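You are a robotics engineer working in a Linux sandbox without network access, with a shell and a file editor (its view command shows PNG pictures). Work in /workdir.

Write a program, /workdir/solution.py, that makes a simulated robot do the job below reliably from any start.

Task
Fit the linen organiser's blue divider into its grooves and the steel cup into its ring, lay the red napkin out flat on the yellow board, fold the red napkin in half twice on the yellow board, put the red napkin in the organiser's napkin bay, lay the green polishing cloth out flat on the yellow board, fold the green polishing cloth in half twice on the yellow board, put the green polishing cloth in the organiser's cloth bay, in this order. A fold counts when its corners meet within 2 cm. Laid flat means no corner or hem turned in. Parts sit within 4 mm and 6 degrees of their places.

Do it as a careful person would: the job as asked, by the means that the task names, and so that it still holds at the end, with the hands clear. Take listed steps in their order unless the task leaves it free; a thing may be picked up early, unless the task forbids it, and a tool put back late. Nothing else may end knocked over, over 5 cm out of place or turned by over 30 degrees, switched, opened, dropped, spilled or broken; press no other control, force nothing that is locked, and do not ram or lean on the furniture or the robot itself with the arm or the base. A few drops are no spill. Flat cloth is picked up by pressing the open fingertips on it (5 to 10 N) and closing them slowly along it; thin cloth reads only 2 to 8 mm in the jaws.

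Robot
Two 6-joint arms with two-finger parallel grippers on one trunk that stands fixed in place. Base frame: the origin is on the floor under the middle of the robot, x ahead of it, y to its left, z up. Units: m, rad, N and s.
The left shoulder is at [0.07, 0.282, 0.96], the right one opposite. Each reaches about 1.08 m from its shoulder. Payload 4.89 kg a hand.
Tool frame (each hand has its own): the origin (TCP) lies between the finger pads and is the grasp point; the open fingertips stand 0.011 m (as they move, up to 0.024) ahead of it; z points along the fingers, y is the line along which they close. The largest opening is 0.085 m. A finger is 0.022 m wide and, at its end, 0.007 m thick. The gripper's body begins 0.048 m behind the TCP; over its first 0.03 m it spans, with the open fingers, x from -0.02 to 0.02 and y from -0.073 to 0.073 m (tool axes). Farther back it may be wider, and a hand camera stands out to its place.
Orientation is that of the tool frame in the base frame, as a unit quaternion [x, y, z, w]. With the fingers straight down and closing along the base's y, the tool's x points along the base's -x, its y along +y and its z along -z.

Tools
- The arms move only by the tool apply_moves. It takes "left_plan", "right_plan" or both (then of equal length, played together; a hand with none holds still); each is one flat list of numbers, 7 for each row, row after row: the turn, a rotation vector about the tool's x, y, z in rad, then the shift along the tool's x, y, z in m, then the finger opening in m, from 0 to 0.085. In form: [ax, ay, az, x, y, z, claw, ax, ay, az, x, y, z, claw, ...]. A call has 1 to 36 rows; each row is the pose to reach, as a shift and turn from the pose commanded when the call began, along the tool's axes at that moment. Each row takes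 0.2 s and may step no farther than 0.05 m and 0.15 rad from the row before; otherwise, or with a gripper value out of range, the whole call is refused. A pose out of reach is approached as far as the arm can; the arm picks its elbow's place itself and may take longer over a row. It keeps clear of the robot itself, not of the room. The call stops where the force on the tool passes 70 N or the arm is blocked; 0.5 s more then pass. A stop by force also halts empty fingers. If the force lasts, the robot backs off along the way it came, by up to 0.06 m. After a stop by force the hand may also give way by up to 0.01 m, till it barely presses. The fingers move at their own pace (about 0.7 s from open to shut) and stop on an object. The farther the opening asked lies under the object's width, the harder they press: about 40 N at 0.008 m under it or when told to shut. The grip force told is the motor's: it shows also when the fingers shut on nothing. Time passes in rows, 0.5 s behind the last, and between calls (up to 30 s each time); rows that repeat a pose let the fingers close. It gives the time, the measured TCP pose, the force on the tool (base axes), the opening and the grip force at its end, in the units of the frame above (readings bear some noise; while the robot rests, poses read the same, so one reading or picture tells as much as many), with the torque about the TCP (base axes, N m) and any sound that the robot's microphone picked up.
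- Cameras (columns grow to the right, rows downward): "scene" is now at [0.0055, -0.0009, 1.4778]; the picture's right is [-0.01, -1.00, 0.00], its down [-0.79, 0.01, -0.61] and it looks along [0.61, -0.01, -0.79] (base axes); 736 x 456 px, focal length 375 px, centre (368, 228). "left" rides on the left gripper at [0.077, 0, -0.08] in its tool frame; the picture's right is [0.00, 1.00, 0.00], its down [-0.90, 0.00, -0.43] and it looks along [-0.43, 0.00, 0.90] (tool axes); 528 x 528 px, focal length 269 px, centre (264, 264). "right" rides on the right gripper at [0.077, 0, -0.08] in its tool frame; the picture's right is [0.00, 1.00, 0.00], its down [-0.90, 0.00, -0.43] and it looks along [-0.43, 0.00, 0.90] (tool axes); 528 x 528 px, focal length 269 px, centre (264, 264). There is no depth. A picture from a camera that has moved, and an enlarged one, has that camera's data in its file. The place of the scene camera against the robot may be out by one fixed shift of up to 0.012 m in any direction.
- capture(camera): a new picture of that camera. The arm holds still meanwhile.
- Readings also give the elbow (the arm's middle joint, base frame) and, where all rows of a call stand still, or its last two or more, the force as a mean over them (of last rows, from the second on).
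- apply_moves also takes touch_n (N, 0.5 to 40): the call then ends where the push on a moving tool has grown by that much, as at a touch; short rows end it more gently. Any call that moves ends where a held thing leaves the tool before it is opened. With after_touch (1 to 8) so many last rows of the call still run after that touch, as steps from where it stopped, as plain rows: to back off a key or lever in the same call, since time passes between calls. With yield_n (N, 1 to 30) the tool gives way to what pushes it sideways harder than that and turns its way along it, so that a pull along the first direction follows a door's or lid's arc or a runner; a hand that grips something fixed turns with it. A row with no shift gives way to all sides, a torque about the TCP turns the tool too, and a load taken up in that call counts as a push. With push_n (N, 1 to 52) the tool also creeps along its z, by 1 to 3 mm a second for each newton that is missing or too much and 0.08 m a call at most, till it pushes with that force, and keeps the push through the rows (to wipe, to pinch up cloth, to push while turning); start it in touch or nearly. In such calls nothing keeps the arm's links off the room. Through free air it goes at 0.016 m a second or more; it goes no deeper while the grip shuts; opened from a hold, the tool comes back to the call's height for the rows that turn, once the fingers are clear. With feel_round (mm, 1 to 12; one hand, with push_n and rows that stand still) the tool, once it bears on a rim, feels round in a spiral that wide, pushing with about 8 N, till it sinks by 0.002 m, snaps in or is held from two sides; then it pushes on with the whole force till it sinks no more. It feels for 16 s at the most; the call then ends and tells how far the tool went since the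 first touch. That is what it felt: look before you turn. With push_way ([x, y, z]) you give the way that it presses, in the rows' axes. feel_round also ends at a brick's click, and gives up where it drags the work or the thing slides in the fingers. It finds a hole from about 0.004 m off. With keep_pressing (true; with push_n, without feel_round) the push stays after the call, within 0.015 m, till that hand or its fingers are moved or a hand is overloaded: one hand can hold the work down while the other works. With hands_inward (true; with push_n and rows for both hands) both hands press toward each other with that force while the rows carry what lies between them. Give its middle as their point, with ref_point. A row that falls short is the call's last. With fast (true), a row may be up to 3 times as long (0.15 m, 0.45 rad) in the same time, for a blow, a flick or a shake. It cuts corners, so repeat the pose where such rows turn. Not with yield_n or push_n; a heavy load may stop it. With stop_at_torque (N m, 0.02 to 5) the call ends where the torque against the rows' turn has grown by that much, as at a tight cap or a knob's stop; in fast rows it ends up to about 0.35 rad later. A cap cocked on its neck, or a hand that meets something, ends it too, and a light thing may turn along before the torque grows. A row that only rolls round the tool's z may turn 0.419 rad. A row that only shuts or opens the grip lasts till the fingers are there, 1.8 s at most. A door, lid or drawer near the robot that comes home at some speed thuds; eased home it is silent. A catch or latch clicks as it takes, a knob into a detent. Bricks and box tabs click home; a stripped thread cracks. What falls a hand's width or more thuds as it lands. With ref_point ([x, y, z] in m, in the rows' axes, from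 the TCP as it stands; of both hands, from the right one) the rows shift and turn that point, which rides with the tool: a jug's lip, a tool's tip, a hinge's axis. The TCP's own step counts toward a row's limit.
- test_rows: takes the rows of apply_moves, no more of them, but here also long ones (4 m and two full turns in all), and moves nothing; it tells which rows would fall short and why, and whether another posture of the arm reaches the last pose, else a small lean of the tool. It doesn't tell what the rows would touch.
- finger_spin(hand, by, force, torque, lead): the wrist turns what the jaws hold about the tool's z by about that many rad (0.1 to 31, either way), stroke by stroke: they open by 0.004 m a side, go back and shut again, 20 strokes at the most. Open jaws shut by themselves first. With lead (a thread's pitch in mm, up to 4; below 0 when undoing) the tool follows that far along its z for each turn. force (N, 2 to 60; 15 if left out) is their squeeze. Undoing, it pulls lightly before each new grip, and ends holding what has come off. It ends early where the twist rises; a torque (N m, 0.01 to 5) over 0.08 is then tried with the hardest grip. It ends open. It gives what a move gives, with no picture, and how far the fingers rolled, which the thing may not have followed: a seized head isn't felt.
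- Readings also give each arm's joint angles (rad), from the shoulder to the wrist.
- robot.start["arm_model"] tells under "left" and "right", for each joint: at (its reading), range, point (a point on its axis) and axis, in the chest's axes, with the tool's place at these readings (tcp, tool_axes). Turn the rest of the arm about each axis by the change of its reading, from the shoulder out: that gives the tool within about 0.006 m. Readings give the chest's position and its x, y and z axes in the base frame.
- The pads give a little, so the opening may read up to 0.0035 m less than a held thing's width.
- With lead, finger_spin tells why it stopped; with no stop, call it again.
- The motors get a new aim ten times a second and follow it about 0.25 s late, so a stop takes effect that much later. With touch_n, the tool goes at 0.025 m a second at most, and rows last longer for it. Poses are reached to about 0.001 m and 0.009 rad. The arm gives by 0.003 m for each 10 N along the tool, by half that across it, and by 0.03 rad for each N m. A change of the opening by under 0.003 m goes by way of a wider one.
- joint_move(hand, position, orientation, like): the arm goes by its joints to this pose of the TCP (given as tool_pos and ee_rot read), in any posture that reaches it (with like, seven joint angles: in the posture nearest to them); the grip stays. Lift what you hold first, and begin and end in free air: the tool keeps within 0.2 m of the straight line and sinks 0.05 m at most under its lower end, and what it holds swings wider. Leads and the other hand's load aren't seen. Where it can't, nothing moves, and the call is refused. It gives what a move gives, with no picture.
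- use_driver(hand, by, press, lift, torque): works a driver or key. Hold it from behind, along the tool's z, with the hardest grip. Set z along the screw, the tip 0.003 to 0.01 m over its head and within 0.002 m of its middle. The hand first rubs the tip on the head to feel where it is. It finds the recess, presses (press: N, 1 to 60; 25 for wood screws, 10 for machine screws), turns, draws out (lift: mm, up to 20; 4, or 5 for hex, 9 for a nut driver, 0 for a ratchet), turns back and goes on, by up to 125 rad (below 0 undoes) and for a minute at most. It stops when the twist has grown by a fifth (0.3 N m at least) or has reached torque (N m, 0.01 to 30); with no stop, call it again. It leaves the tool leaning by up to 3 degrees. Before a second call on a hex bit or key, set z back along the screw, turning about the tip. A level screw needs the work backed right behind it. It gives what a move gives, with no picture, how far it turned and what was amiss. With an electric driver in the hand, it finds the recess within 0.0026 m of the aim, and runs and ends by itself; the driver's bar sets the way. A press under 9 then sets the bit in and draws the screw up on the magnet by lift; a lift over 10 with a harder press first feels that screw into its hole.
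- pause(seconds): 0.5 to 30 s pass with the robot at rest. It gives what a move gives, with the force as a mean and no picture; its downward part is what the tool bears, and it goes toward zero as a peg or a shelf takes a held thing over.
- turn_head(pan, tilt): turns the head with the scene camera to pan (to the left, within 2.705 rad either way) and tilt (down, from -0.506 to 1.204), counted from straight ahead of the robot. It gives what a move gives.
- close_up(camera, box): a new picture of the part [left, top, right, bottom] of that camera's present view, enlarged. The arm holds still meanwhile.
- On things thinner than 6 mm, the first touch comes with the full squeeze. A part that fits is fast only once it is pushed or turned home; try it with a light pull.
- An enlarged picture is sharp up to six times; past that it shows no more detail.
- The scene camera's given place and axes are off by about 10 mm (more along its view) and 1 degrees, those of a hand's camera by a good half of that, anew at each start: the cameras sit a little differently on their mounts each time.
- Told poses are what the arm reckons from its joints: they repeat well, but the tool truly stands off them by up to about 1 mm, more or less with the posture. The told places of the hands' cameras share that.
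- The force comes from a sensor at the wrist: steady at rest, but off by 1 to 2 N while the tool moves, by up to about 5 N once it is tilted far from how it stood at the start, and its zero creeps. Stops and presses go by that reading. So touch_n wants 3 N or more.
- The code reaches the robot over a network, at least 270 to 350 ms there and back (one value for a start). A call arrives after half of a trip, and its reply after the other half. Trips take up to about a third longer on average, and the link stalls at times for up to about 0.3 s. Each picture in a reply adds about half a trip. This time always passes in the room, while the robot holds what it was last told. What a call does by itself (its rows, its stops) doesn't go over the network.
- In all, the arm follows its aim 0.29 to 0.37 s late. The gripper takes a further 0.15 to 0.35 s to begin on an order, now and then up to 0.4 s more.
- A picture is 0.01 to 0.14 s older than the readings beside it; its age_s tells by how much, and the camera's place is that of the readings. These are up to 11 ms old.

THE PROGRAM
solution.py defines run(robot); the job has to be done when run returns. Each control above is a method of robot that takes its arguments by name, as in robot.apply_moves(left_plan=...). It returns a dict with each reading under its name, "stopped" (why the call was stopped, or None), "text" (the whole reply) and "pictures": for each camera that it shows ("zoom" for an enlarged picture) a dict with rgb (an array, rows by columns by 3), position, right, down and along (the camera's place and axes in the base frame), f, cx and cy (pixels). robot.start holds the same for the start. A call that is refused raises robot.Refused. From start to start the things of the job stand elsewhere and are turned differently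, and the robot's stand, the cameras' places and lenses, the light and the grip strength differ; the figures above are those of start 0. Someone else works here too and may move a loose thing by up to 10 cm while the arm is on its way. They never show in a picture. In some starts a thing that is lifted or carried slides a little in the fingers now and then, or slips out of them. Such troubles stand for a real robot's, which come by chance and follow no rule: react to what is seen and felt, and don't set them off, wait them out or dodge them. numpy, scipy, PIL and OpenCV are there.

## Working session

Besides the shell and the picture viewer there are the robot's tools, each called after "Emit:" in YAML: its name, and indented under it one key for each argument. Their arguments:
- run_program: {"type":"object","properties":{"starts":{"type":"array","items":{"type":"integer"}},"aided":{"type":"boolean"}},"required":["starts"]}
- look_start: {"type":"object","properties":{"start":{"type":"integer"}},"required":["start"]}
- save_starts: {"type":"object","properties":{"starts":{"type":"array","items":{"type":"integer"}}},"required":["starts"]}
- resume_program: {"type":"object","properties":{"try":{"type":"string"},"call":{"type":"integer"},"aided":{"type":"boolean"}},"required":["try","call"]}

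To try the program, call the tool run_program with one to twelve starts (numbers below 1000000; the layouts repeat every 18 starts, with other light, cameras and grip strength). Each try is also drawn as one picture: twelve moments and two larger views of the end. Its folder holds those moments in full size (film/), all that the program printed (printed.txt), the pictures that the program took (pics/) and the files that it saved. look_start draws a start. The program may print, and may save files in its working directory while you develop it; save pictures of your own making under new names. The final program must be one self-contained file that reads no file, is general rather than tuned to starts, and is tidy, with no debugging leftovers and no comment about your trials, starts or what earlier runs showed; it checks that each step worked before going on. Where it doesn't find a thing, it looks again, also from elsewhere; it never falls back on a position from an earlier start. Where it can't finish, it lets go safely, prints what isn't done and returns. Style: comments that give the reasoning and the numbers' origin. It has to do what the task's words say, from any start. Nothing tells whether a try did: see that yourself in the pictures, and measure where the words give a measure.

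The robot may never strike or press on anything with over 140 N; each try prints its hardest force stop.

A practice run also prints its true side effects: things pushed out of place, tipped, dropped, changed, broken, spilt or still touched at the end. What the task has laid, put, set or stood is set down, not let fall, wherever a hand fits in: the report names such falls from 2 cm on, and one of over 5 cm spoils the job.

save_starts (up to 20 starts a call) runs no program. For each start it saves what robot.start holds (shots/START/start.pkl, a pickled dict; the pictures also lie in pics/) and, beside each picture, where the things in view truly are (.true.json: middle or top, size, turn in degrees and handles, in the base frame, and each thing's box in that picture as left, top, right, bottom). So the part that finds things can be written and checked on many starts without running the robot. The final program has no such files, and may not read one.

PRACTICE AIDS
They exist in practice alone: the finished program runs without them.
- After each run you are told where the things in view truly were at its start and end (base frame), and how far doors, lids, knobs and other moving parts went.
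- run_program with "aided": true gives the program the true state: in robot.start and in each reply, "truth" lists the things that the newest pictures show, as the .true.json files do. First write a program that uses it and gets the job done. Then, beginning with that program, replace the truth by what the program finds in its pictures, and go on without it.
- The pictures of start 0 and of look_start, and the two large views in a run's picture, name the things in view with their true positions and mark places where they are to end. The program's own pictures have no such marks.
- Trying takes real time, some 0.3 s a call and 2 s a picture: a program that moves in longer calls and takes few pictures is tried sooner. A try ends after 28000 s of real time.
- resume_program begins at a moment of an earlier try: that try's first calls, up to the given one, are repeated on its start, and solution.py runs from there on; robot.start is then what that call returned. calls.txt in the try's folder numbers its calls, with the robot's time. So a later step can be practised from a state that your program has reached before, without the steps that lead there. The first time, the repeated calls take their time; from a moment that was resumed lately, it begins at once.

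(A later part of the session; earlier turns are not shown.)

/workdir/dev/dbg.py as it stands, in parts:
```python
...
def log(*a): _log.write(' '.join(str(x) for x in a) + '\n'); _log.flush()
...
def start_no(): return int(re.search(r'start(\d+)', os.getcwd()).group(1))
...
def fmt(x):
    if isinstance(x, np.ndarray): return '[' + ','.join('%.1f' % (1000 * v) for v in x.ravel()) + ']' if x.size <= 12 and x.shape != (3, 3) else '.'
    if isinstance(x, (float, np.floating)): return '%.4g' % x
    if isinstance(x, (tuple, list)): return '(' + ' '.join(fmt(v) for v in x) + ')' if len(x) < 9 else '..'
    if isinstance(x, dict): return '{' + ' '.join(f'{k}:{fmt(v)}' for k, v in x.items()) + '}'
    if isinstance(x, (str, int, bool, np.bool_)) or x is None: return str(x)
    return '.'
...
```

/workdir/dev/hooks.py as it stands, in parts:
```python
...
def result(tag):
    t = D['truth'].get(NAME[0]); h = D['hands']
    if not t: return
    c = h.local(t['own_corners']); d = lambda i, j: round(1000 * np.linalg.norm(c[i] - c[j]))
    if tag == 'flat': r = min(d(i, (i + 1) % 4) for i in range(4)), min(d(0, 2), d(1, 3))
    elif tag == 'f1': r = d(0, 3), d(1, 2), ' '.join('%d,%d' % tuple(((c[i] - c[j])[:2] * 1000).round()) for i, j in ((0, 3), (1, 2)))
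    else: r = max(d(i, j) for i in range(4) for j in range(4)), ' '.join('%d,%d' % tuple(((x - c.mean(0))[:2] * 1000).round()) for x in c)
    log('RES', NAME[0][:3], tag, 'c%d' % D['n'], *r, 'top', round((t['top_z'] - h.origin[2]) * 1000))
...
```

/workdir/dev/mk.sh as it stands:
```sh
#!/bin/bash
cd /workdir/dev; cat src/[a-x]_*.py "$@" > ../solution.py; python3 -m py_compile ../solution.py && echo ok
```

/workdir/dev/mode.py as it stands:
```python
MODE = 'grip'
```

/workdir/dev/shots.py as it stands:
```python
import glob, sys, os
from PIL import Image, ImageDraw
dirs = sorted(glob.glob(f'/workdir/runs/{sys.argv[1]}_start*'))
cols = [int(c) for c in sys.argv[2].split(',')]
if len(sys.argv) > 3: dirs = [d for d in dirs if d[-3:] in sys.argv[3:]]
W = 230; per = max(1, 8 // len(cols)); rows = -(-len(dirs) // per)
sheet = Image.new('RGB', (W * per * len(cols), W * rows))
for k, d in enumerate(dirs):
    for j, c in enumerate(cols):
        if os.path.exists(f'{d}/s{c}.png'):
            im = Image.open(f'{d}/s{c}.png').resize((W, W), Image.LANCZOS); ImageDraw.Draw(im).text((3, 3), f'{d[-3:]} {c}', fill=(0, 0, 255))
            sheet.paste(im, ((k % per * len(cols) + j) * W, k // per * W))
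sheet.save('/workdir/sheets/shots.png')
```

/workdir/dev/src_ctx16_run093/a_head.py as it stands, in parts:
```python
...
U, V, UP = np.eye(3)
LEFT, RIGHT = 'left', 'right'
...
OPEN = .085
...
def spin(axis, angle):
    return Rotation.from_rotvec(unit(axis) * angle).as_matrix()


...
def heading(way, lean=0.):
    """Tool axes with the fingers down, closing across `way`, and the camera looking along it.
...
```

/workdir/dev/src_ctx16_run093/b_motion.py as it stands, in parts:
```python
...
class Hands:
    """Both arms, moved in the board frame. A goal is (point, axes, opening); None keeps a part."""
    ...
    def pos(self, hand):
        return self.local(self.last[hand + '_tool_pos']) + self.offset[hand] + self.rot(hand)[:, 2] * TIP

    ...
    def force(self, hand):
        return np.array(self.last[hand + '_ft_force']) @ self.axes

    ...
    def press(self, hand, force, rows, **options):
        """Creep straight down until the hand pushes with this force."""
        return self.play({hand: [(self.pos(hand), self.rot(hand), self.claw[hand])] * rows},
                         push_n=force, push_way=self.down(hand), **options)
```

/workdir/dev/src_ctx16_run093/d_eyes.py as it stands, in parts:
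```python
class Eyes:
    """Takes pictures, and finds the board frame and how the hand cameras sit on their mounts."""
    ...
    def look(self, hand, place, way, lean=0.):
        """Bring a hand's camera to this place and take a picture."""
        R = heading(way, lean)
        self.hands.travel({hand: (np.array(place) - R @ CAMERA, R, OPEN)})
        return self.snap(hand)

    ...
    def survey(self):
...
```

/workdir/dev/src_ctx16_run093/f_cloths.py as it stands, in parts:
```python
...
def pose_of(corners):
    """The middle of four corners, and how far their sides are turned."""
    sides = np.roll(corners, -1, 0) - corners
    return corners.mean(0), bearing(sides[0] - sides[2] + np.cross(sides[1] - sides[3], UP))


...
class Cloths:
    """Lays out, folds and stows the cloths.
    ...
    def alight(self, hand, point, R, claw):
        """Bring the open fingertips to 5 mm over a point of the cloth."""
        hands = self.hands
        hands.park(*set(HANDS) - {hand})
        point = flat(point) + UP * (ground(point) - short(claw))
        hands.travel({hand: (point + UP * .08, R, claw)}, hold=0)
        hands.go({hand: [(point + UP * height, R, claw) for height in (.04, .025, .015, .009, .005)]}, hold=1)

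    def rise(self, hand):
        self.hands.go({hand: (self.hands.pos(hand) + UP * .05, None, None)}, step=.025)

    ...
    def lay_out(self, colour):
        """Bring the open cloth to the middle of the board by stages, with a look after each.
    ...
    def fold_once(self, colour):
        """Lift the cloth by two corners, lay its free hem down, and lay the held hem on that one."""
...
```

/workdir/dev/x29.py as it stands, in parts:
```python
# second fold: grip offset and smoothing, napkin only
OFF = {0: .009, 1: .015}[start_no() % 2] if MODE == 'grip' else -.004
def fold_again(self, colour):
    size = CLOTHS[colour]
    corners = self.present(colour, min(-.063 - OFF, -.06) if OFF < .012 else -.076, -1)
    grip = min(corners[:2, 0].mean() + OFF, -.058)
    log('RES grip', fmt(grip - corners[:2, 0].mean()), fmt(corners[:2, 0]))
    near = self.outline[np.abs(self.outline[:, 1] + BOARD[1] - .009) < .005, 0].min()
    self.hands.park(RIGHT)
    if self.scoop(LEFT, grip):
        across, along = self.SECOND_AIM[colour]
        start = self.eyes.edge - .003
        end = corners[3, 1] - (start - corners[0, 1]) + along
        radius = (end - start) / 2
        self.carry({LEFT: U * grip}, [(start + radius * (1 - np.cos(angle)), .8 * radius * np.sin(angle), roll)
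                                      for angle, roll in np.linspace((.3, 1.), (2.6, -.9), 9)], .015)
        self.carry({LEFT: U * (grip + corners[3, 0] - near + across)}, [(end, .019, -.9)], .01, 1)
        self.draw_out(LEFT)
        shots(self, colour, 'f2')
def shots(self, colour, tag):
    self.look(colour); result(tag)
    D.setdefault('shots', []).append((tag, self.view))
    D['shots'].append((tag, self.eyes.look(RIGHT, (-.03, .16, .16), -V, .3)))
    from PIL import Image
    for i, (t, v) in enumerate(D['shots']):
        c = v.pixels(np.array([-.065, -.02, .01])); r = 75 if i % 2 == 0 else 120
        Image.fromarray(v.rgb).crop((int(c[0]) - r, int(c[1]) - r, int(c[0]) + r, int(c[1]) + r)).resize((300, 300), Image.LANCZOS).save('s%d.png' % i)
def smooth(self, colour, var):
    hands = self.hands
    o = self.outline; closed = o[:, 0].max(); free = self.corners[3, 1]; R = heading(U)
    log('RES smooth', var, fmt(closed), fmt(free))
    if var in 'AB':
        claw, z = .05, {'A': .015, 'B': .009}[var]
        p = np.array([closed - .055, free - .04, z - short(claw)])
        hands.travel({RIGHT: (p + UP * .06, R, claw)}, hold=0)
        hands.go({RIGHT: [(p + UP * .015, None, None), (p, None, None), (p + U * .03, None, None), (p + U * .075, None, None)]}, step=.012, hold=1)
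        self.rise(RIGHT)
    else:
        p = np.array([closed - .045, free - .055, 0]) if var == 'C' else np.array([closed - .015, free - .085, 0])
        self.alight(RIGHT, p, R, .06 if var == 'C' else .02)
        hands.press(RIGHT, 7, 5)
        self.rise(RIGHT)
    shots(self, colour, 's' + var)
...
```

View /workdir/sheets/shots.png

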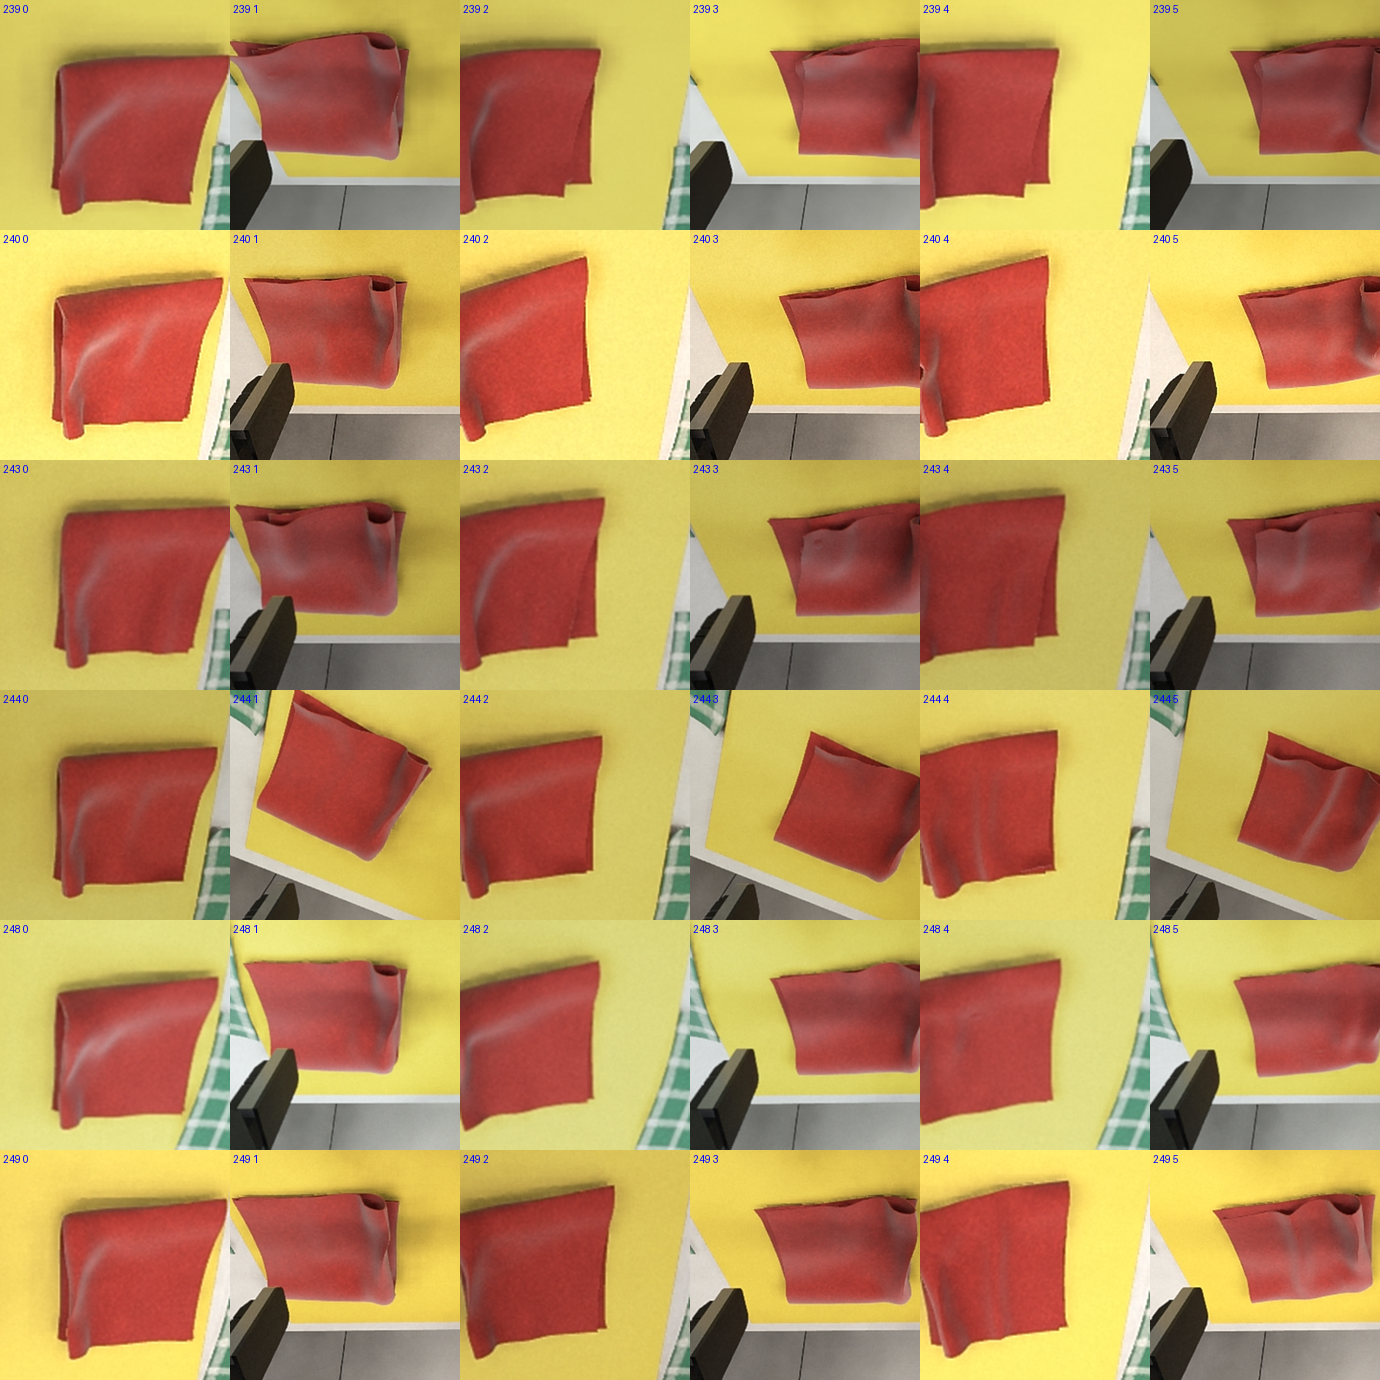

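```bash
cd /workdir/dev
python3 - <<'E'
s = open('x29.py').read()
s = s.replace("OFF = {0: .009, 1: .015}[start_no() % 2] if MODE == 'grip' else -.004", "OFF = .003")
s = s.replace("min(-.063 - OFF, -.06) if OFF < .012 else -.076", "-.066")
s = s[:s.index('def smooth')] + '''
def pat(self, p, R, claw, force):
    self.alight(RIGHT, p, R, claw)
    self.hands.press(RIGHT, force, 6)
    log('     pat', fmt(self.hands.pos(RIGHT)), self.hands.force(RIGHT))
    self.rise(RIGHT)
def crease(self, var):
    c = self.corners; middle, angle = pose_of(c); T = spin(UP, angle)
    local = (self.outline - middle) @ T
    for du, claw in {'P': [(0, .02)], 'Q': [(.0425, OPEN), (.072, OPEN)]}[var]:
        v = local[np.abs(local[:, 0] - du) < .03, 1].max() - .008
        pat(self, middle + T @ [du, v, 0], T @ heading(V), claw, 15)
    self.look('red'); result('f1')
def after_pat(self, var):
    o = self.outline; free = self.corners[3, 1]
    closed = np.median([o[np.abs(o[:, 1] - free + x) < .004, 0].max() for x in (.03, .05, .07)])
    pat(self, np.array([closed - .012, free - {'S': .1, 'R': .04}[var], 0]), heading(U), {'S': .015, 'R': .05}[var], 15)
    shots(self, 'red', 's' + var)
def run(robot):
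    try:
        hands = Hands(robot); eyes = Eyes(hands); cloths = Cloths(hands, eyes)
        eyes.survey()
        cloths.lay_out('red'); cloths.fold_once('red')
        var = 'PQ'[start_no() % 2]; log('RES var', var)
        crease(cloths, var); fold_again(cloths, 'red')
        for var in 'SR': after_pat(cloths, var)
    except Exception: log('RES', traceback.format_exc()[-700:])
'''
open('x30.py', 'w').write(s)
E
./mk.sh dbg.py hooks.py x30.py
```

```text
ok
```

Emit:
run_program:
  starts: [238,239,240,241,242,243,244,245,246,247,248,249]
  aided: true

```text
start 238: the program ran to its end; ended at 339 s after 133 calls; force stops 0; side effects: none; picture: runs/095_start238/film.png
truly, at the start (base frame, m): divider middle [0.794, 0.06, 0.773], turned -46.0 degrees; straw cup middle [0.697, 0.147, 0.775], turned 146.0 degrees; red napkin middle [0.44, 0.053, 0.741], its own corners [[0.257, 0.052, 0.741], [0.434, -0.124, 0.74], [0.614, 0.053, 0.745], [0.437, 0.228, 0.741]], 100% lying open; yellow board top [0.651, -0.081, 0.744], turned -45.0 degrees; organiser's napkin bay top [0.799, -0.3, 0.745], turned -45.0 degrees; green polishing cloth middle [0.549, 0.229, 0.739], its own corners [[0.387, 0.23, 0.69], [0.514, 0.048, 0.741], [0.727, 0.202, 0.741], [0.571, 0.402, 0.718]], 99% lying open; organiser's cloth bay top [0.922, -0.177, 0.745], turned -45.0 degrees; divider rest middle [0.794, 0.06, 0.75], turned -46.0 degrees; measure leaflet middle [0.885, 0.459, 0.873], turned 45.0 degrees; valve spring middle [0.933, 0.099, 0.763], turned 135.0 degrees; plunger middle [0.99, 0.156, 0.777], turned 135.0 degrees
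truly, at the end (base frame, m): divider middle [0.794, 0.06, 0.773], turned -46.0 degrees; straw cup middle [0.697, 0.147, 0.775], turned 146.0 degrees; red napkin middle [0.599, -0.036, 0.748], its own corners [[0.596, 0.049, 0.746], [0.603, 0.05, 0.746], [0.601, 0.046, 0.749], [0.598, 0.043, 0.745]], 27% lying open; yellow board top [0.651, -0.081, 0.744], turned -45.0 degrees; green polishing cloth middle [0.549, 0.228, 0.738], its own corners [[0.385, 0.228, 0.692], [0.517, 0.047, 0.741], [0.727, 0.202, 0.741], [0.569, 0.401, 0.717]], 99% lying open; organiser's cloth bay top [0.922, -0.177, 0.745], turned -45.0 degrees; divider rest middle [0.794, 0.06, 0.75], turned -46.0 degrees; valve spring middle [0.933, 0.099, 0.763], turned 135.0 degrees; linen organiser middle [0.84, -0.217, 0.757], turned -45.0 degrees; chamber seal middle [0.993, 0.039, 0.761], turned 135.0 degrees; drying board middle [0.993, 0.095, 0.756], turned 45.0 degrees; plunger middle [0.99, 0.156, 0.777], turned 135.0 degrees; chamber seal middle [1.05, 0.095, 0.761], turned 135.0 degrees

start 239: the program ran to its end; ended at 371 s after 143 calls; force stops 0; side effects: none; picture: runs/095_start239/film.png
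truly, at the start (base frame, m): divider middle [0.833, -0.058, 0.773], turned -44.0 degrees; straw cup middle [0.792, 0.057, 0.775], turned -61.0 degrees; red napkin middle [0.436, -0.057, 0.739], its own corners [[0.256, -0.037, 0.73], [0.433, -0.208, 0.694], [0.607, -0.079, 0.748], [0.452, 0.116, 0.741]], 100% lying open; yellow board top [0.686, -0.187, 0.744], turned -45.0 degrees; organiser's napkin bay top [0.834, -0.406, 0.745], turned -45.0 degrees; green polishing cloth middle [0.574, 0.106, 0.74], its own corners [[0.385, 0.086, 0.733], [0.585, -0.077, 0.747], [0.754, 0.123, 0.741], [0.567, 0.275, 0.708]], 100% lying open; organiser's cloth bay top [0.957, -0.283, 0.745], turned -45.0 degrees; measure leaflet middle [0.92, 0.353, 0.873], turned 45.0 degrees; divider rest middle [0.833, -0.058, 0.75], turned -44.0 degrees; valve spring middle [0.969, -0.007, 0.763], turned 135.0 degrees; plunger middle [1.025, 0.049, 0.777], turned 135.0 degrees
truly, at the end (base frame, m): divider middle [0.833, -0.058, 0.773], turned -44.0 degrees; straw cup middle [0.792, 0.057, 0.775], turned -61.0 degrees; red napkin middle [0.627, -0.142, 0.747], its own corners [[0.626, -0.055, 0.746], [0.628, -0.059, 0.747], [0.622, -0.065, 0.75], [0.626, -0.061, 0.745]], 28% lying open; yellow board top [0.686, -0.187, 0.744], turned -45.0 degrees; green polishing cloth middle [0.574, 0.107, 0.739], its own corners [[0.385, 0.087, 0.733], [0.585, -0.076, 0.746], [0.754, 0.123, 0.741], [0.567, 0.275, 0.708]], 100% lying open; organiser's cloth bay top [0.957, -0.283, 0.745], turned -45.0 degrees; divider rest middle [0.833, -0.058, 0.75], turned -44.0 degrees; valve spring middle [0.969, -0.007, 0.763], turned 135.0 degrees; linen organiser middle [0.875, -0.324, 0.757], turned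 -45.0 degrees; chamber seal middle [1.029, -0.067, 0.761], turned 135.0 degrees; drying board middle [1.029, -0.011, 0.756], turned 45.0 degrees; plunger middle [1.025, 0.049, 0.777], turned 135.0 degrees; chamber seal middle [1.085, -0.011, 0.761], turned 135.0 degrees

start 240: the program ran to its end; ended at 365 s after 139 calls; force stops 0; side effects: none; picture: runs/095_start240/film.png
truly, at the start (base frame, m): divider middle [0.799, 0.198, 0.773], turned -44.0 degrees; straw cup middle [0.707, 0.283, 0.775], turned 127.0 degrees; red napkin middle [0.408, 0.184, 0.739], its own corners [[0.239, 0.186, 0.706], [0.419, 0.014, 0.717], [0.58, 0.193, 0.748], [0.394, 0.358, 0.74]], 100% lying open; yellow board top [0.651, 0.061, 0.744], turned -45.0 degrees; organiser's napkin bay top [0.799, -0.158, 0.745], turned -45.0 degrees; green polishing cloth middle [0.553, 0.373, 0.739], its own corners [[0.373, 0.362, 0.711], [0.542, 0.189, 0.743], [0.733, 0.37, 0.741], [0.561, 0.546, 0.715]], 99% lying open; organiser's cloth bay top [0.922, -0.035, 0.745], turned -45.0 degrees; measure leaflet middle [0.885, 0.6, 0.873], turned 45.0 degrees; divider rest middle [0.799, 0.198, 0.75], turned -44.0 degrees; linen organiser middle [0.84, -0.076, 0.757], turned -45.0 degrees; valve spring middle [0.933, 0.24, 0.763], turned 135.0 degrees; plunger middle [0.99, 0.297, 0.777], turned 135.0 degrees
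truly, at the end (base frame, m): divider middle [0.799, 0.198, 0.773], turned -44.0 degrees; straw cup middle [0.707, 0.283, 0.775], turned 127.0 degrees; red napkin middle [0.597, 0.098, 0.748], its own corners [[0.593, 0.187, 0.746], [0.616, 0.171, 0.747], [0.609, 0.173, 0.751], [0.593, 0.184, 0.745]], 28% lying open; yellow board top [0.651, 0.061, 0.744], turned -45.0 degrees; green polishing cloth middle [0.553, 0.373, 0.739], its own corners [[0.374, 0.362, 0.71], [0.542, 0.189, 0.741], [0.733, 0.37, 0.741], [0.561, 0.546, 0.715]], 99% lying open; organiser's cloth bay top [0.922, -0.035, 0.745], turned -45.0 degrees; divider rest middle [0.799, 0.198, 0.75], turned -44.0 degrees; valve spring middle [0.933, 0.24, 0.763], turned 135.0 degrees; linen organiser middle [0.84, -0.076, 0.757], turned -45.0 degrees; chamber seal middle [0.993, 0.18, 0.761], turned 135.0 degrees; drying board middle [0.993, 0.237, 0.756], turned 45.0 degrees; plunger middle [0.99, 0.297, 0.777], turned 135.0 degrees; chamber seal middle [1.05, 0.237, 0.761], turned 135.0 degrees

start 241: the program ran to its end; ended at 367 s after 143 calls; force stops 0; side effects: none; picture: runs/095_start241/film.png
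truly, at the start (base frame, m): divider middle [0.829, -0.052, 0.773], turned -42.0 degrees; straw cup middle [0.739, 0.035, 0.775], turned 137.0 degrees; red napkin middle [0.437, -0.04, 0.739], its own corners [[0.266, -0.015, 0.711], [0.409, -0.199, 0.705], [0.606, -0.074, 0.749], [0.467, 0.133, 0.741]], 100% lying open; yellow board top [0.686, -0.187, 0.744], turned -45.0 degrees; organiser's napkin bay top [0.834, -0.406, 0.745], turned -45.0 degrees; green polishing cloth middle [0.591, 0.119, 0.74], its own corners [[0.413, 0.13, 0.707], [0.561, -0.063, 0.742], [0.771, 0.095, 0.741], [0.61, 0.292, 0.717]], 100% lying open; organiser's cloth bay top [0.957, -0.283, 0.745], turned -45.0 degrees; measure leaflet middle [0.92, 0.353, 0.873], turned 45.0 degrees
truly, at the end (base frame, m): divider middle [0.829, -0.052, 0.773], turned -42.0 degrees; straw cup middle [0.739, 0.035, 0.775], turned 137.0 degrees; red napkin middle [0.627, -0.14, 0.748], its own corners [[0.621, -0.055, 0.746], [0.633, -0.059, 0.747], [0.622, -0.065, 0.748], [0.622, -0.059, 0.745]], 28% lying open; yellow board top [0.686, -0.187, 0.744], turned -45.0 degrees; green polishing cloth middle [0.591, 0.119, 0.739], its own corners [[0.413, 0.13, 0.708], [0.561, -0.063, 0.741], [0.771, 0.095, 0.741], [0.61, 0.292, 0.717]], 100% lying open; organiser's cloth bay top [0.957, -0.283, 0.745], turned -45.0 degrees; divider rest middle [0.829, -0.052, 0.75], turned -42.0 degrees; valve spring middle [0.969, -0.007, 0.763], turned 135.0 degrees; linen organiser middle [0.875, -0.324, 0.757], turned -45.0 degrees; chamber seal middle [1.029, -0.067, 0.761], turned 135.0 degrees; drying board middle [1.029, -0.011, 0.756], turned 45.0 degrees; plunger middle [1.025, 0.049, 0.777], turned 135.0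 degrees; chamber seal middle [1.085, -0.011, 0.761], turned 135.0 degrees

start 242: the program ran to its end; ended at 380 s after 148 calls; force stops 0; side effects: none; picture: runs/095_start242/film.png
truly, at the start (base frame, m): divider middle [0.911, 0.092, 0.773], turned -51.0 degrees; straw cup middle [0.788, 0.189, 0.775], turned 136.0 degrees; red napkin middle [0.517, 0.116, 0.74], its own corners [[0.341, 0.119, 0.717], [0.5, -0.06, 0.739], [0.69, 0.106, 0.741], [0.527, 0.288, 0.729]], 100% lying open; yellow board top [0.757, -0.045, 0.744], turned -45.0 degrees; organiser's napkin bay top [0.905, -0.264, 0.745], turned -45.0 degrees; green polishing cloth middle [0.656, 0.266, 0.739], its own corners [[0.473, 0.259, 0.716], [0.647, 0.082, 0.742], [0.837, 0.263, 0.741], [0.666, 0.436, 0.71]], 100% lying open; organiser's cloth bay top [1.028, -0.141, 0.745], turned -45.0 degrees; divider rest middle [0.911, 0.092, 0.75], turned -51.0 degrees; measure leaflet middle [0.991, 0.494, 0.873], turned 45.0 degrees
truly, at the end (base frame, m): divider middle [0.911, 0.092, 0.773], turned -51.0 degrees; straw cup middle [0.788, 0.189, 0.775], turned 136.0 degrees; red napkin middle [0.703, -0.002, 0.748], its own corners [[0.7, 0.087, 0.746], [0.718, 0.077, 0.746], [0.719, 0.07, 0.751], [0.701, 0.084, 0.745]], 30% lying open; yellow board top [0.757, -0.045, 0.744], turned -45.0 degrees; organiser's napkin bay top [0.905, -0.264, 0.745], turned -45.0 degrees; green polishing cloth middle [0.657, 0.266, 0.738], its own corners [[0.479, 0.253, 0.709], [0.647, 0.082, 0.741], [0.837, 0.263, 0.741], [0.666, 0.436, 0.71]], 100% lying open; organiser's cloth bay top [1.028, -0.141, 0.745], turned -45.0 degrees; divider rest middle [0.911, 0.092, 0.75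], turned -51.0 degrees; valve spring middle [1.039, 0.134, 0.763], turned 135.0 degrees; linen organiser middle [0.946, -0.182, 0.757], turned -45.0 degrees; chamber seal middle [1.1, 0.074, 0.761], turned 135.0 degrees; drying board middle [1.1, 0.131, 0.756], turned 45.0 degrees; plunger middle [1.096, 0.191, 0.777], turned 135.0 degrees; chamber seal middle [1.156, 0.131, 0.761], turned 135.0 degrees

start 243: the program ran to its end; ended at 376 s after 143 calls; force stops 0; side effects: none; picture: runs/095_start243/film.png
truly, at the start (base frame, m): divider middle [0.881, 0.128, 0.773], turned -49.0 degrees; straw cup middle [0.762, 0.244, 0.775], turned 134.0 degrees; red napkin middle [0.473, 0.136, 0.74], its own corners [[0.292, 0.144, 0.733], [0.462, -0.035, 0.721], [0.646, 0.126, 0.746], [0.481, 0.31, 0.736]], 100% lying open; yellow board top [0.721, -0.01, 0.744], turned -45.0 degrees; organiser's napkin bay top [0.87, -0.229, 0.745], turned -45.0 degrees; green polishing cloth middle [0.612, 0.293, 0.739], its own corners [[0.424, 0.276, 0.73], [0.62, 0.11, 0.745], [0.792, 0.307, 0.741], [0.611, 0.458, 0.703]], 99% lying open; organiser's cloth bay top [0.993, -0.106, 0.745], turned -45.0 degrees
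truly, at the end (base frame, m): divider middle [0.881, 0.128, 0.773], turned -49.0 degrees; straw cup middle [0.762, 0.244, 0.775], turned 134.0 degrees; red napkin middle [0.663, 0.031, 0.747], its own corners [[0.663, 0.117, 0.746], [0.667, 0.117, 0.746], [0.665, 0.11, 0.749], [0.663, 0.112, 0.745]], 28% lying open; yellow board top [0.721, -0.01, 0.744], turned -45.0 degrees; organiser's napkin bay top [0.87, -0.229, 0.745], turned -45.0 degrees; green polishing cloth middle [0.613, 0.293, 0.739], its own corners [[0.427, 0.272, 0.723], [0.62, 0.109, 0.741], [0.792, 0.307, 0.741], [0.612, 0.458, 0.702]], 98% lying open; organiser's cloth bay top [0.993, -0.106, 0.745], turned -45.0 degrees; divider rest middle [0.881, 0.128, 0.75], turned -49.0 degrees; valve spring middle [1.004, 0.17, 0.763], turned 135.0 degrees; linen organiser middle [0.91, -0.147, 0.757], turned -45.0 degrees; chamber seal middle [1.064, 0.11, 0.761], turned 135.0 degrees; drying board middle [1.064, 0.166, 0.756], turned 45.0 degrees; plunger middle [1.061, 0.226, 0.777], turned 135.0 degrees; chamber seal middle [1.121, 0.166, 0.761], turned 135.0 degrees

start 244: the program ran to its end; ended at 363 s after 142 calls; force stops 0; side effects: none; picture: runs/095_start244/film.png
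truly, at the start (base frame, m): divider middle [0.873, 0.197, 0.773], turned -35.0 degrees; straw cup middle [0.781, 0.291, 0.775], turned 131.0 degrees; red napkin middle [0.486, 0.181, 0.74], its own corners [[0.324, 0.174, 0.699], [0.504, 0.006, 0.732], [0.657, 0.204, 0.747], [0.459, 0.354, 0.74]], 100% lying open; yellow board top [0.721, 0.061, 0.744], turned -45.0 degrees; organiser's napkin bay top [0.87, -0.158, 0.745], turned -45.0 degrees; green polishing cloth middle [0.616, 0.353, 0.74], its own corners [[0.426, 0.345, 0.734], [0.615, 0.169, 0.746], [0.797, 0.359, 0.741], [0.61, 0.532, 0.724]], 100% lying open; organiser's cloth bay top [0.993, -0.035, 0.745], turned -45.0 degrees; linen organiser middle [0.91, -0.076, 0.757], turned -45.0 degrees; measure leaflet middle [0.956, 0.6, 0.873], turned 45.0 degrees; divider rest middle [0.873, 0.197, 0.75], turned -35.0 degrees
truly, at the end (base frame, m): divider middle [0.873, 0.197, 0.773], turned -35.0 degrees; straw cup middle [0.781, 0.291, 0.775], turned 131.0 degrees; red napkin middle [0.671, 0.103, 0.748], its own corners [[0.672, 0.19, 0.746], [0.688, 0.182, 0.746], [0.68, 0.182, 0.752], [0.675, 0.185, 0.745]], 28% lying open; yellow board top [0.721, 0.061, 0.744], turned -45.0 degrees; organiser's napkin bay top [0.87, -0.158, 0.745], turned -45.0 degrees; green polishing cloth middle [0.616, 0.353, 0.74], its own corners [[0.426, 0.344, 0.732], [0.614, 0.172, 0.751], [0.797, 0.359, 0.741], [0.61, 0.532, 0.724]], 100% lying open; organiser's cloth bay top [0.993, -0.035, 0.745], turned -45.0 degrees; divider rest middle [0.873, 0.197, 0.75], turned -35.0 degrees; linen organiser middle [0.91, -0.076, 0.757], turned -45.0 degrees; valve spring middle [1.004, 0.24, 0.763], turned 135.0 degrees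; chamber seal middle [1.064, 0.18, 0.761], turned 135.0 degrees; drying board middle [1.064, 0.237, 0.756], turned 45.0 degrees; chamber seal middle [1.121, 0.237, 0.761], turned 135.0 degrees

start 245: the program ran to its end; ended at 343 s after 136 calls; force stops 0; side effects: none; picture: runs/095_start245/film.png
truly, at the start (base frame, m): divider middle [0.793, -0.017, 0.773], turned -44.0 degrees; straw cup middle [0.706, 0.089, 0.775], turned 134.0 degrees; red napkin middle [0.441, -0.019, 0.741], its own corners [[0.259, -0.011, 0.741], [0.426, -0.196, 0.739], [0.615, -0.029, 0.745], [0.447, 0.156, 0.741]], 100% lying open; yellow board top [0.651, -0.151, 0.744], turned -45.0 degrees; organiser's napkin bay top [0.799, -0.371, 0.745], turned -45.0 degrees; green polishing cloth middle [0.555, 0.155, 0.74], its own corners [[0.375, 0.159, 0.711], [0.534, -0.028, 0.742], [0.734, 0.139, 0.741], [0.565, 0.329, 0.718]], 100% lying open; organiser's cloth bay top [0.922, -0.247, 0.745], turned -45.0 degrees; linen organiser middle [0.84, -0.288, 0.757], turned -45.0 degrees; divider rest middle [0.793, -0.017, 0.75], turned -44.0 degrees
truly, at the end (base frame, m): divider middle [0.793, -0.017, 0.773], turned -44.0 degrees; straw cup middle [0.706, 0.089, 0.775], turned 134.0 degrees; red napkin middle [0.591, -0.106, 0.747], its own corners [[0.589, -0.018, 0.746], [0.591, -0.021, 0.747], [0.585, -0.028, 0.749], [0.59, -0.024, 0.745]], 27% lying open; yellow board top [0.651, -0.151, 0.744], turned -45.0 degrees; green polishing cloth middle [0.555, 0.155, 0.74], its own corners [[0.374, 0.159, 0.712], [0.534, -0.028, 0.741], [0.734, 0.139, 0.741], [0.565, 0.329, 0.718]], 100% lying open; organiser's cloth bay top [0.922, -0.247,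 0.745], turned -45.0 degrees; divider rest middle [0.793, -0.017, 0.75], turned -44.0 degrees; valve spring middle [0.933, 0.028, 0.763], turned 135.0 degrees; linen organiser middle [0.84, -0.288, 0.757], turned -45.0 degrees; chamber seal middle [0.993, -0.032, 0.761], turned 135.0 degrees; drying board middle [0.993, 0.025, 0.756], turned 45.0 degrees; plunger middle [0.99, 0.085, 0.777], turned 135.0 degrees; chamber seal middle [1.05, 0.025, 0.761], turned 135.0 degrees

start 246: the program ran to its end; ended at 377 s after 139 calls; force stops 0; side effects: none; picture: runs/095_start246/film.png
truly, at the start (base frame, m): divider middle [0.795, 0.131, 0.773], turned -45.0 degrees; straw cup middle [0.759, 0.242, 0.775], turned -103.0 degrees; red napkin middle [0.402, 0.125, 0.739], its own corners [[0.22, 0.147, 0.735], [0.391, -0.031, 0.699], [0.573, 0.101, 0.748], [0.421, 0.298, 0.741]], 100% lying open; yellow board top [0.651, -0.01, 0.744], turned -45.0 degrees; organiser's napkin bay top [0.799, -0.229, 0.745], turned -45.0 degrees; green polishing cloth middle [0.574, 0.277, 0.741], its own corners [[0.384, 0.278, 0.742], [0.566, 0.093, 0.749], [0.756, 0.274, 0.741], [0.573, 0.459, 0.736]], 100% lying open; organiser's cloth bay top [0.922, -0.106, 0.745], turned -45.0 degrees; linen organiser middle [0.84, -0.147, 0.757], turned -45.0 degrees; divider rest middle [0.795, 0.131, 0.75], turned -45.0 degrees
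truly, at the end (base frame, m): divider middle [0.795, 0.131, 0.773], turned -45.0 degrees; straw cup middle [0.759, 0.242, 0.775], turned -103.0 degrees; red napkin middle [0.597, 0.032, 0.748], its own corners [[0.594, 0.116, 0.746], [0.603, 0.118, 0.746], [0.598, 0.112, 0.755], [0.594, 0.111, 0.745]], 27% lying open; yellow board top [0.651, -0.01, 0.744], turned -45.0 degrees; green polishing cloth middle [0.575, 0.277, 0.741], its own corners [[0.384, 0.278, 0.741], [0.566, 0.093, 0.747], [0.756, 0.274, 0.741], [0.573, 0.459, 0.736]], 100% lying open; organiser's cloth bay top [0.922, -0.106, 0.745], turned -45.0 degrees; divider rest middle [0.795, 0.131, 0.75], turned -45.0 degrees; valve spring middle [0.933, 0.17, 0.763], turned 135.0 degrees; linen organiser middle [0.84, -0.147, 0.757], turned -45.0 degrees; chamber seal middle [0.993, 0.11, 0.761], turned 135.0 degrees; drying board middle [0.993, 0.166, 0.756], turned 45.0 degrees; plunger middle [0.99, 0.226, 0.777], turned 135.0 degrees; chamber seal middle [1.05, 0.166, 0.761], turned 135.0 degrees

start 247: the program ran to its end; ended at 380 s after 143 calls; force stops 0; side effects: none; picture: runs/095_start247/film.png
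truly, at the start (base frame, m): divider middle [0.826, 0.169, 0.773], turned -39.0 degrees; straw cup middle [0.732, 0.253, 0.775], turned 137.0 degrees; red napkin middle [0.433, 0.167, 0.739], its own corners [[0.251, 0.179, 0.734], [0.425, 0.002, 0.71], [0.605, 0.154, 0.746], [0.443, 0.341, 0.738]], 100% lying open; yellow board top [0.686, 0.025, 0.744], turned -45.0 degrees; organiser's napkin bay top [0.834, -0.194, 0.745], turned -45.0 degrees; green polishing cloth middle [0.593, 0.34, 0.739], its own corners [[0.408, 0.34, 0.721], [0.581, 0.156, 0.742], [0.774, 0.335, 0.741], [0.595, 0.504, 0.705]], 100% lying open; organiser's cloth bay top [0.957, -0.071, 0.745], turned -45.0 degrees; divider rest middle [0.826, 0.169, 0.75], turned -39.0 degrees; linen organiser middle [0.875, -0.111, 0.757], turned -45.0 degrees
truly, at the end (base frame, m): divider middle [0.826, 0.169, 0.773], turned -39.0 degrees; straw cup middle [0.732, 0.253, 0.775], turned 137.0 degrees; red napkin middle [0.629, 0.071, 0.748], its own corners [[0.624, 0.156, 0.746], [0.634, 0.159, 0.746], [0.633, 0.147, 0.749], [0.622, 0.149, 0.745]], 27% lying open; yellow board top [0.686, 0.025, 0.744], turned -45.0 degrees; organiser's napkin bay top [0.834, -0.194, 0.745], turned -45.0 degrees; green polishing cloth middle [0.593, 0.34, 0.739], its own corners [[0.413, 0.334, 0.712], [0.581, 0.156, 0.741], [0.774, 0.335, 0.741], [0.596, 0.504, 0.705]], 100% lying open; organiser's cloth bay top [0.957, -0.071, 0.745], turned -45.0 degrees; divider rest middle [0.826, 0.169, 0.75], turned -39.0 degrees; valve spring middle [0.969, 0.205, 0.763], turned 135.0 degrees; linen organiser middle [0.875, -0.111, 0.757], turned -45.0 degrees; chamber seal middle [1.029, 0.145, 0.761], turned 135.0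 degrees; drying board middle [1.029, 0.202, 0.756], turned 45.0 degrees; plunger middle [1.025, 0.262, 0.777], turned 135.0 degrees; chamber seal middle [1.085, 0.202, 0.761], turned 135.0 degrees

start 248: the program ran to its end; ended at 353 s after 139 calls; force stops 0; side effects: none; picture: runs/095_start248/film.png
truly, at the start (base frame, m): divider middle [0.866, 0.052, 0.773], turned -47.0 degrees; straw cup middle [0.788, 0.214, 0.775], turned -17.0 degrees; red napkin middle [0.467, 0.05, 0.738], its own corners [[0.296, 0.069, 0.71], [0.47, -0.106, 0.698], [0.638, 0.038, 0.747], [0.473, 0.224, 0.74]], 98% lying open; yellow board top [0.721, -0.081, 0.744], turned -45.0 degrees; organiser's napkin bay top [0.87, -0.3, 0.745], turned -45.0 degrees; green polishing cloth middle [0.609, 0.184, 0.741], its own corners [[0.419, 0.199, 0.738], [0.585, 0.0, 0.746], [0.789, 0.166, 0.741], [0.623, 0.366, 0.741]], 100% lying open; organiser's cloth bay top [0.993, -0.177, 0.745], turned -45.0 degrees; linen organiser middle [0.91, -0.217, 0.757], turned -45.0 degrees
truly, at the end (base frame, m): divider middle [0.866, 0.052, 0.773], turned -47.0 degrees; straw cup middle [0.788, 0.214, 0.775], turned -17.0 degrees; red napkin middle [0.663, -0.038, 0.747], its own corners [[0.661, 0.05, 0.746], [0.665, 0.047, 0.747], [0.659, 0.039, 0.749], [0.66, 0.044, 0.745]], 29% lying open; yellow board top [0.721, -0.081, 0.744], turned -45.0 degrees; green polishing cloth middle [0.609, 0.183, 0.741], its own corners [[0.419, 0.199, 0.735], [0.586, 0.0, 0.745], [0.789, 0.166, 0.741], [0.622, 0.366, 0.741]], 100% lying open; organiser's cloth bay top [0.993, -0.177, 0.745], turned -45.0 degrees; divider rest middle [0.866, 0.052, 0.75], turned -47.0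 degrees; valve spring middle [1.004, 0.099, 0.763], turned 135.0 degrees; linen organiser middle [0.91, -0.217, 0.757], turned -45.0 degrees; chamber seal middle [1.064, 0.039, 0.761], turned 135.0 degrees; drying board middle [1.064, 0.095, 0.756], turned 45.0 degrees; plunger middle [1.061, 0.156, 0.777], turned 135.0 degrees; chamber seal middle [1.121, 0.095, 0.761], turned 135.0 degrees

start 249: the program ran to its end; ended at 373 s after 144 calls; force stops 0; side effects: none; picture: runs/095_start249/film.png
truly, at the start (base frame, m): divider middle [0.795, 0.131, 0.773], turned -45.0 degrees; straw cup middle [0.694, 0.227, 0.775], turned 135.0 degrees; red napkin middle [0.384, 0.131, 0.737], its own corners [[0.214, 0.138, 0.705], [0.395, -0.032, 0.708], [0.556, 0.133, 0.741], [0.382, 0.298, 0.719]], 96% lying open; yellow board top [0.651, -0.01, 0.744], turned -45.0 degrees; organiser's napkin bay top [0.799, -0.229, 0.745], turned -45.0 degrees; green polishing cloth middle [0.533, 0.282, 0.739], its own corners [[0.35, 0.28, 0.715], [0.519, 0.098, 0.742], [0.713, 0.275, 0.741], [0.541, 0.46, 0.722]], 100% lying open; organiser's cloth bay top [0.922, -0.106, 0.745], turned -45.0 degrees; divider rest middle [0.795, 0.131, 0.75], turned -45.0 degrees; measure leaflet middle [0.885, 0.529, 0.873], turned 45.0 degrees; valve spring middle [0.933, 0.17, 0.763], turned 135.0 degrees; plunger middle [0.99, 0.226, 0.777], turned 135.0 degrees; drying board middle [0.993, 0.166, 0.756], turned 45.0 degrees; linen organiser middle [0.84, -0.147, 0.757], turned -45.0 degrees; chamber seal middle [0.993, 0.11, 0.761], turned 135.0 degrees
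truly, at the end (base frame, m): divider middle [0.795, 0.131, 0.773], turned -45.0 degrees; straw cup middle [0.694, 0.227, 0.775], turned 135.0 degrees; red napkin middle [0.594, 0.034, 0.747], its own corners [[0.594, 0.121, 0.746], [0.596, 0.118, 0.747], [0.59, 0.111, 0.748], [0.592, 0.115, 0.745]], 29% lying open; yellow board top [0.651, -0.01, 0.744], turned -45.0 degrees; green polishing cloth middle [0.533, 0.282, 0.739], its own corners [[0.355, 0.274, 0.708], [0.519, 0.098, 0.741], [0.713, 0.275, 0.741], [0.541, 0.46, 0.722]], 100% lying open; organiser's cloth bay top [0.922, -0.106, 0.745], turned -45.0 degrees; divider rest middle [0.795, 0.131, 0.75], turned -45.0 degrees; valve spring middle [0.933, 0.17, 0.763], turned 135.0 degrees; linen organiser middle [0.84, -0.147, 0.757], turned -45.0 degrees; chamber seal middle [0.993, 0.11, 0.761], turned 135.0 degrees; drying board middle [0.993, 0.166, 0.756], turned 45.0 degrees; plunger middle [0.99, 0.226, 0.777], turned 135.0 degrees; chamber seal middle [1.05, 0.166, 0.761], turned 135.0 degrees
```

```bash
cd /workdir; for d in runs/095_start*; do echo "${d: -3} $(grep '^RES' $d/log.txt | grep -v -E 'flat' | sed 's/RES //; s/red //' | awk '/^f1/{print $1,$3,$4,"t"$NF; next} /^grip/{print "g"$2; next} /^var/{print $2; next} {print $1,$3,"t"$NF}' | tr '\n' '|' | cut -c1-200)"; done; python3 dev/shots.py 095 0,1
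```

```text
238 f1 4 2 t15|P|f1 5 2 t14|g0.003|f2 9 t22|sS 9 t19|sR 9 t19|
239 f1 3 4 t15|Q|f1 4 2 t12|g0.003|f2 7 t19|sS 11 t13|sR 11 t12|
240 f1 2 5 t16|P|f1 4 9 t15|g0.003|f2 19 t29|sS 26 t21|sR 28 t22|
241 f1 2 2 t16|Q|f1 4 2 t15|g0.003|f2 15 t34|sS 13 t24|sR 13 t20|
242 f1 1 2 t15|P|f1 3 5 t14|g0.003|f2 15 t23|sS 26 t17|sR 26 t17|
243 f1 2 2 t15|Q|f1 4 2 t12|g0.003|f2 7 t22|sS 8 t17|sR 8 t17|
244 f1 4 5 t16|P|f1 4 8 t16|g0.003|f2 14 t27|sS 17 t22|sR 18 t20|
245 f1 3 2 t15|Q|f1 4 1 t12|g0.003|f2 6 t22|sS 10 t14|sR 11 t15|
246 f1 3 3 t16|P|f1 4 3 t15|g0.003|f2 11 t24|sS 12 t20|sR 12 t20|
247 f1 2 4 t16|Q|f1 6 7 t12|g0.003|f2 16 t22|sS 16 t19|sR 16 t18|
248 f1 2 3 t16|P|f1 5 2 t13|g0.003|f2 7 t23|sS 12 t15|sR 12 t15|
249 f1 1 3 t15|Q|f1 5 1 t11|g0.003|f2 7 t23|sS 11 t14|sR 11 t14|
```

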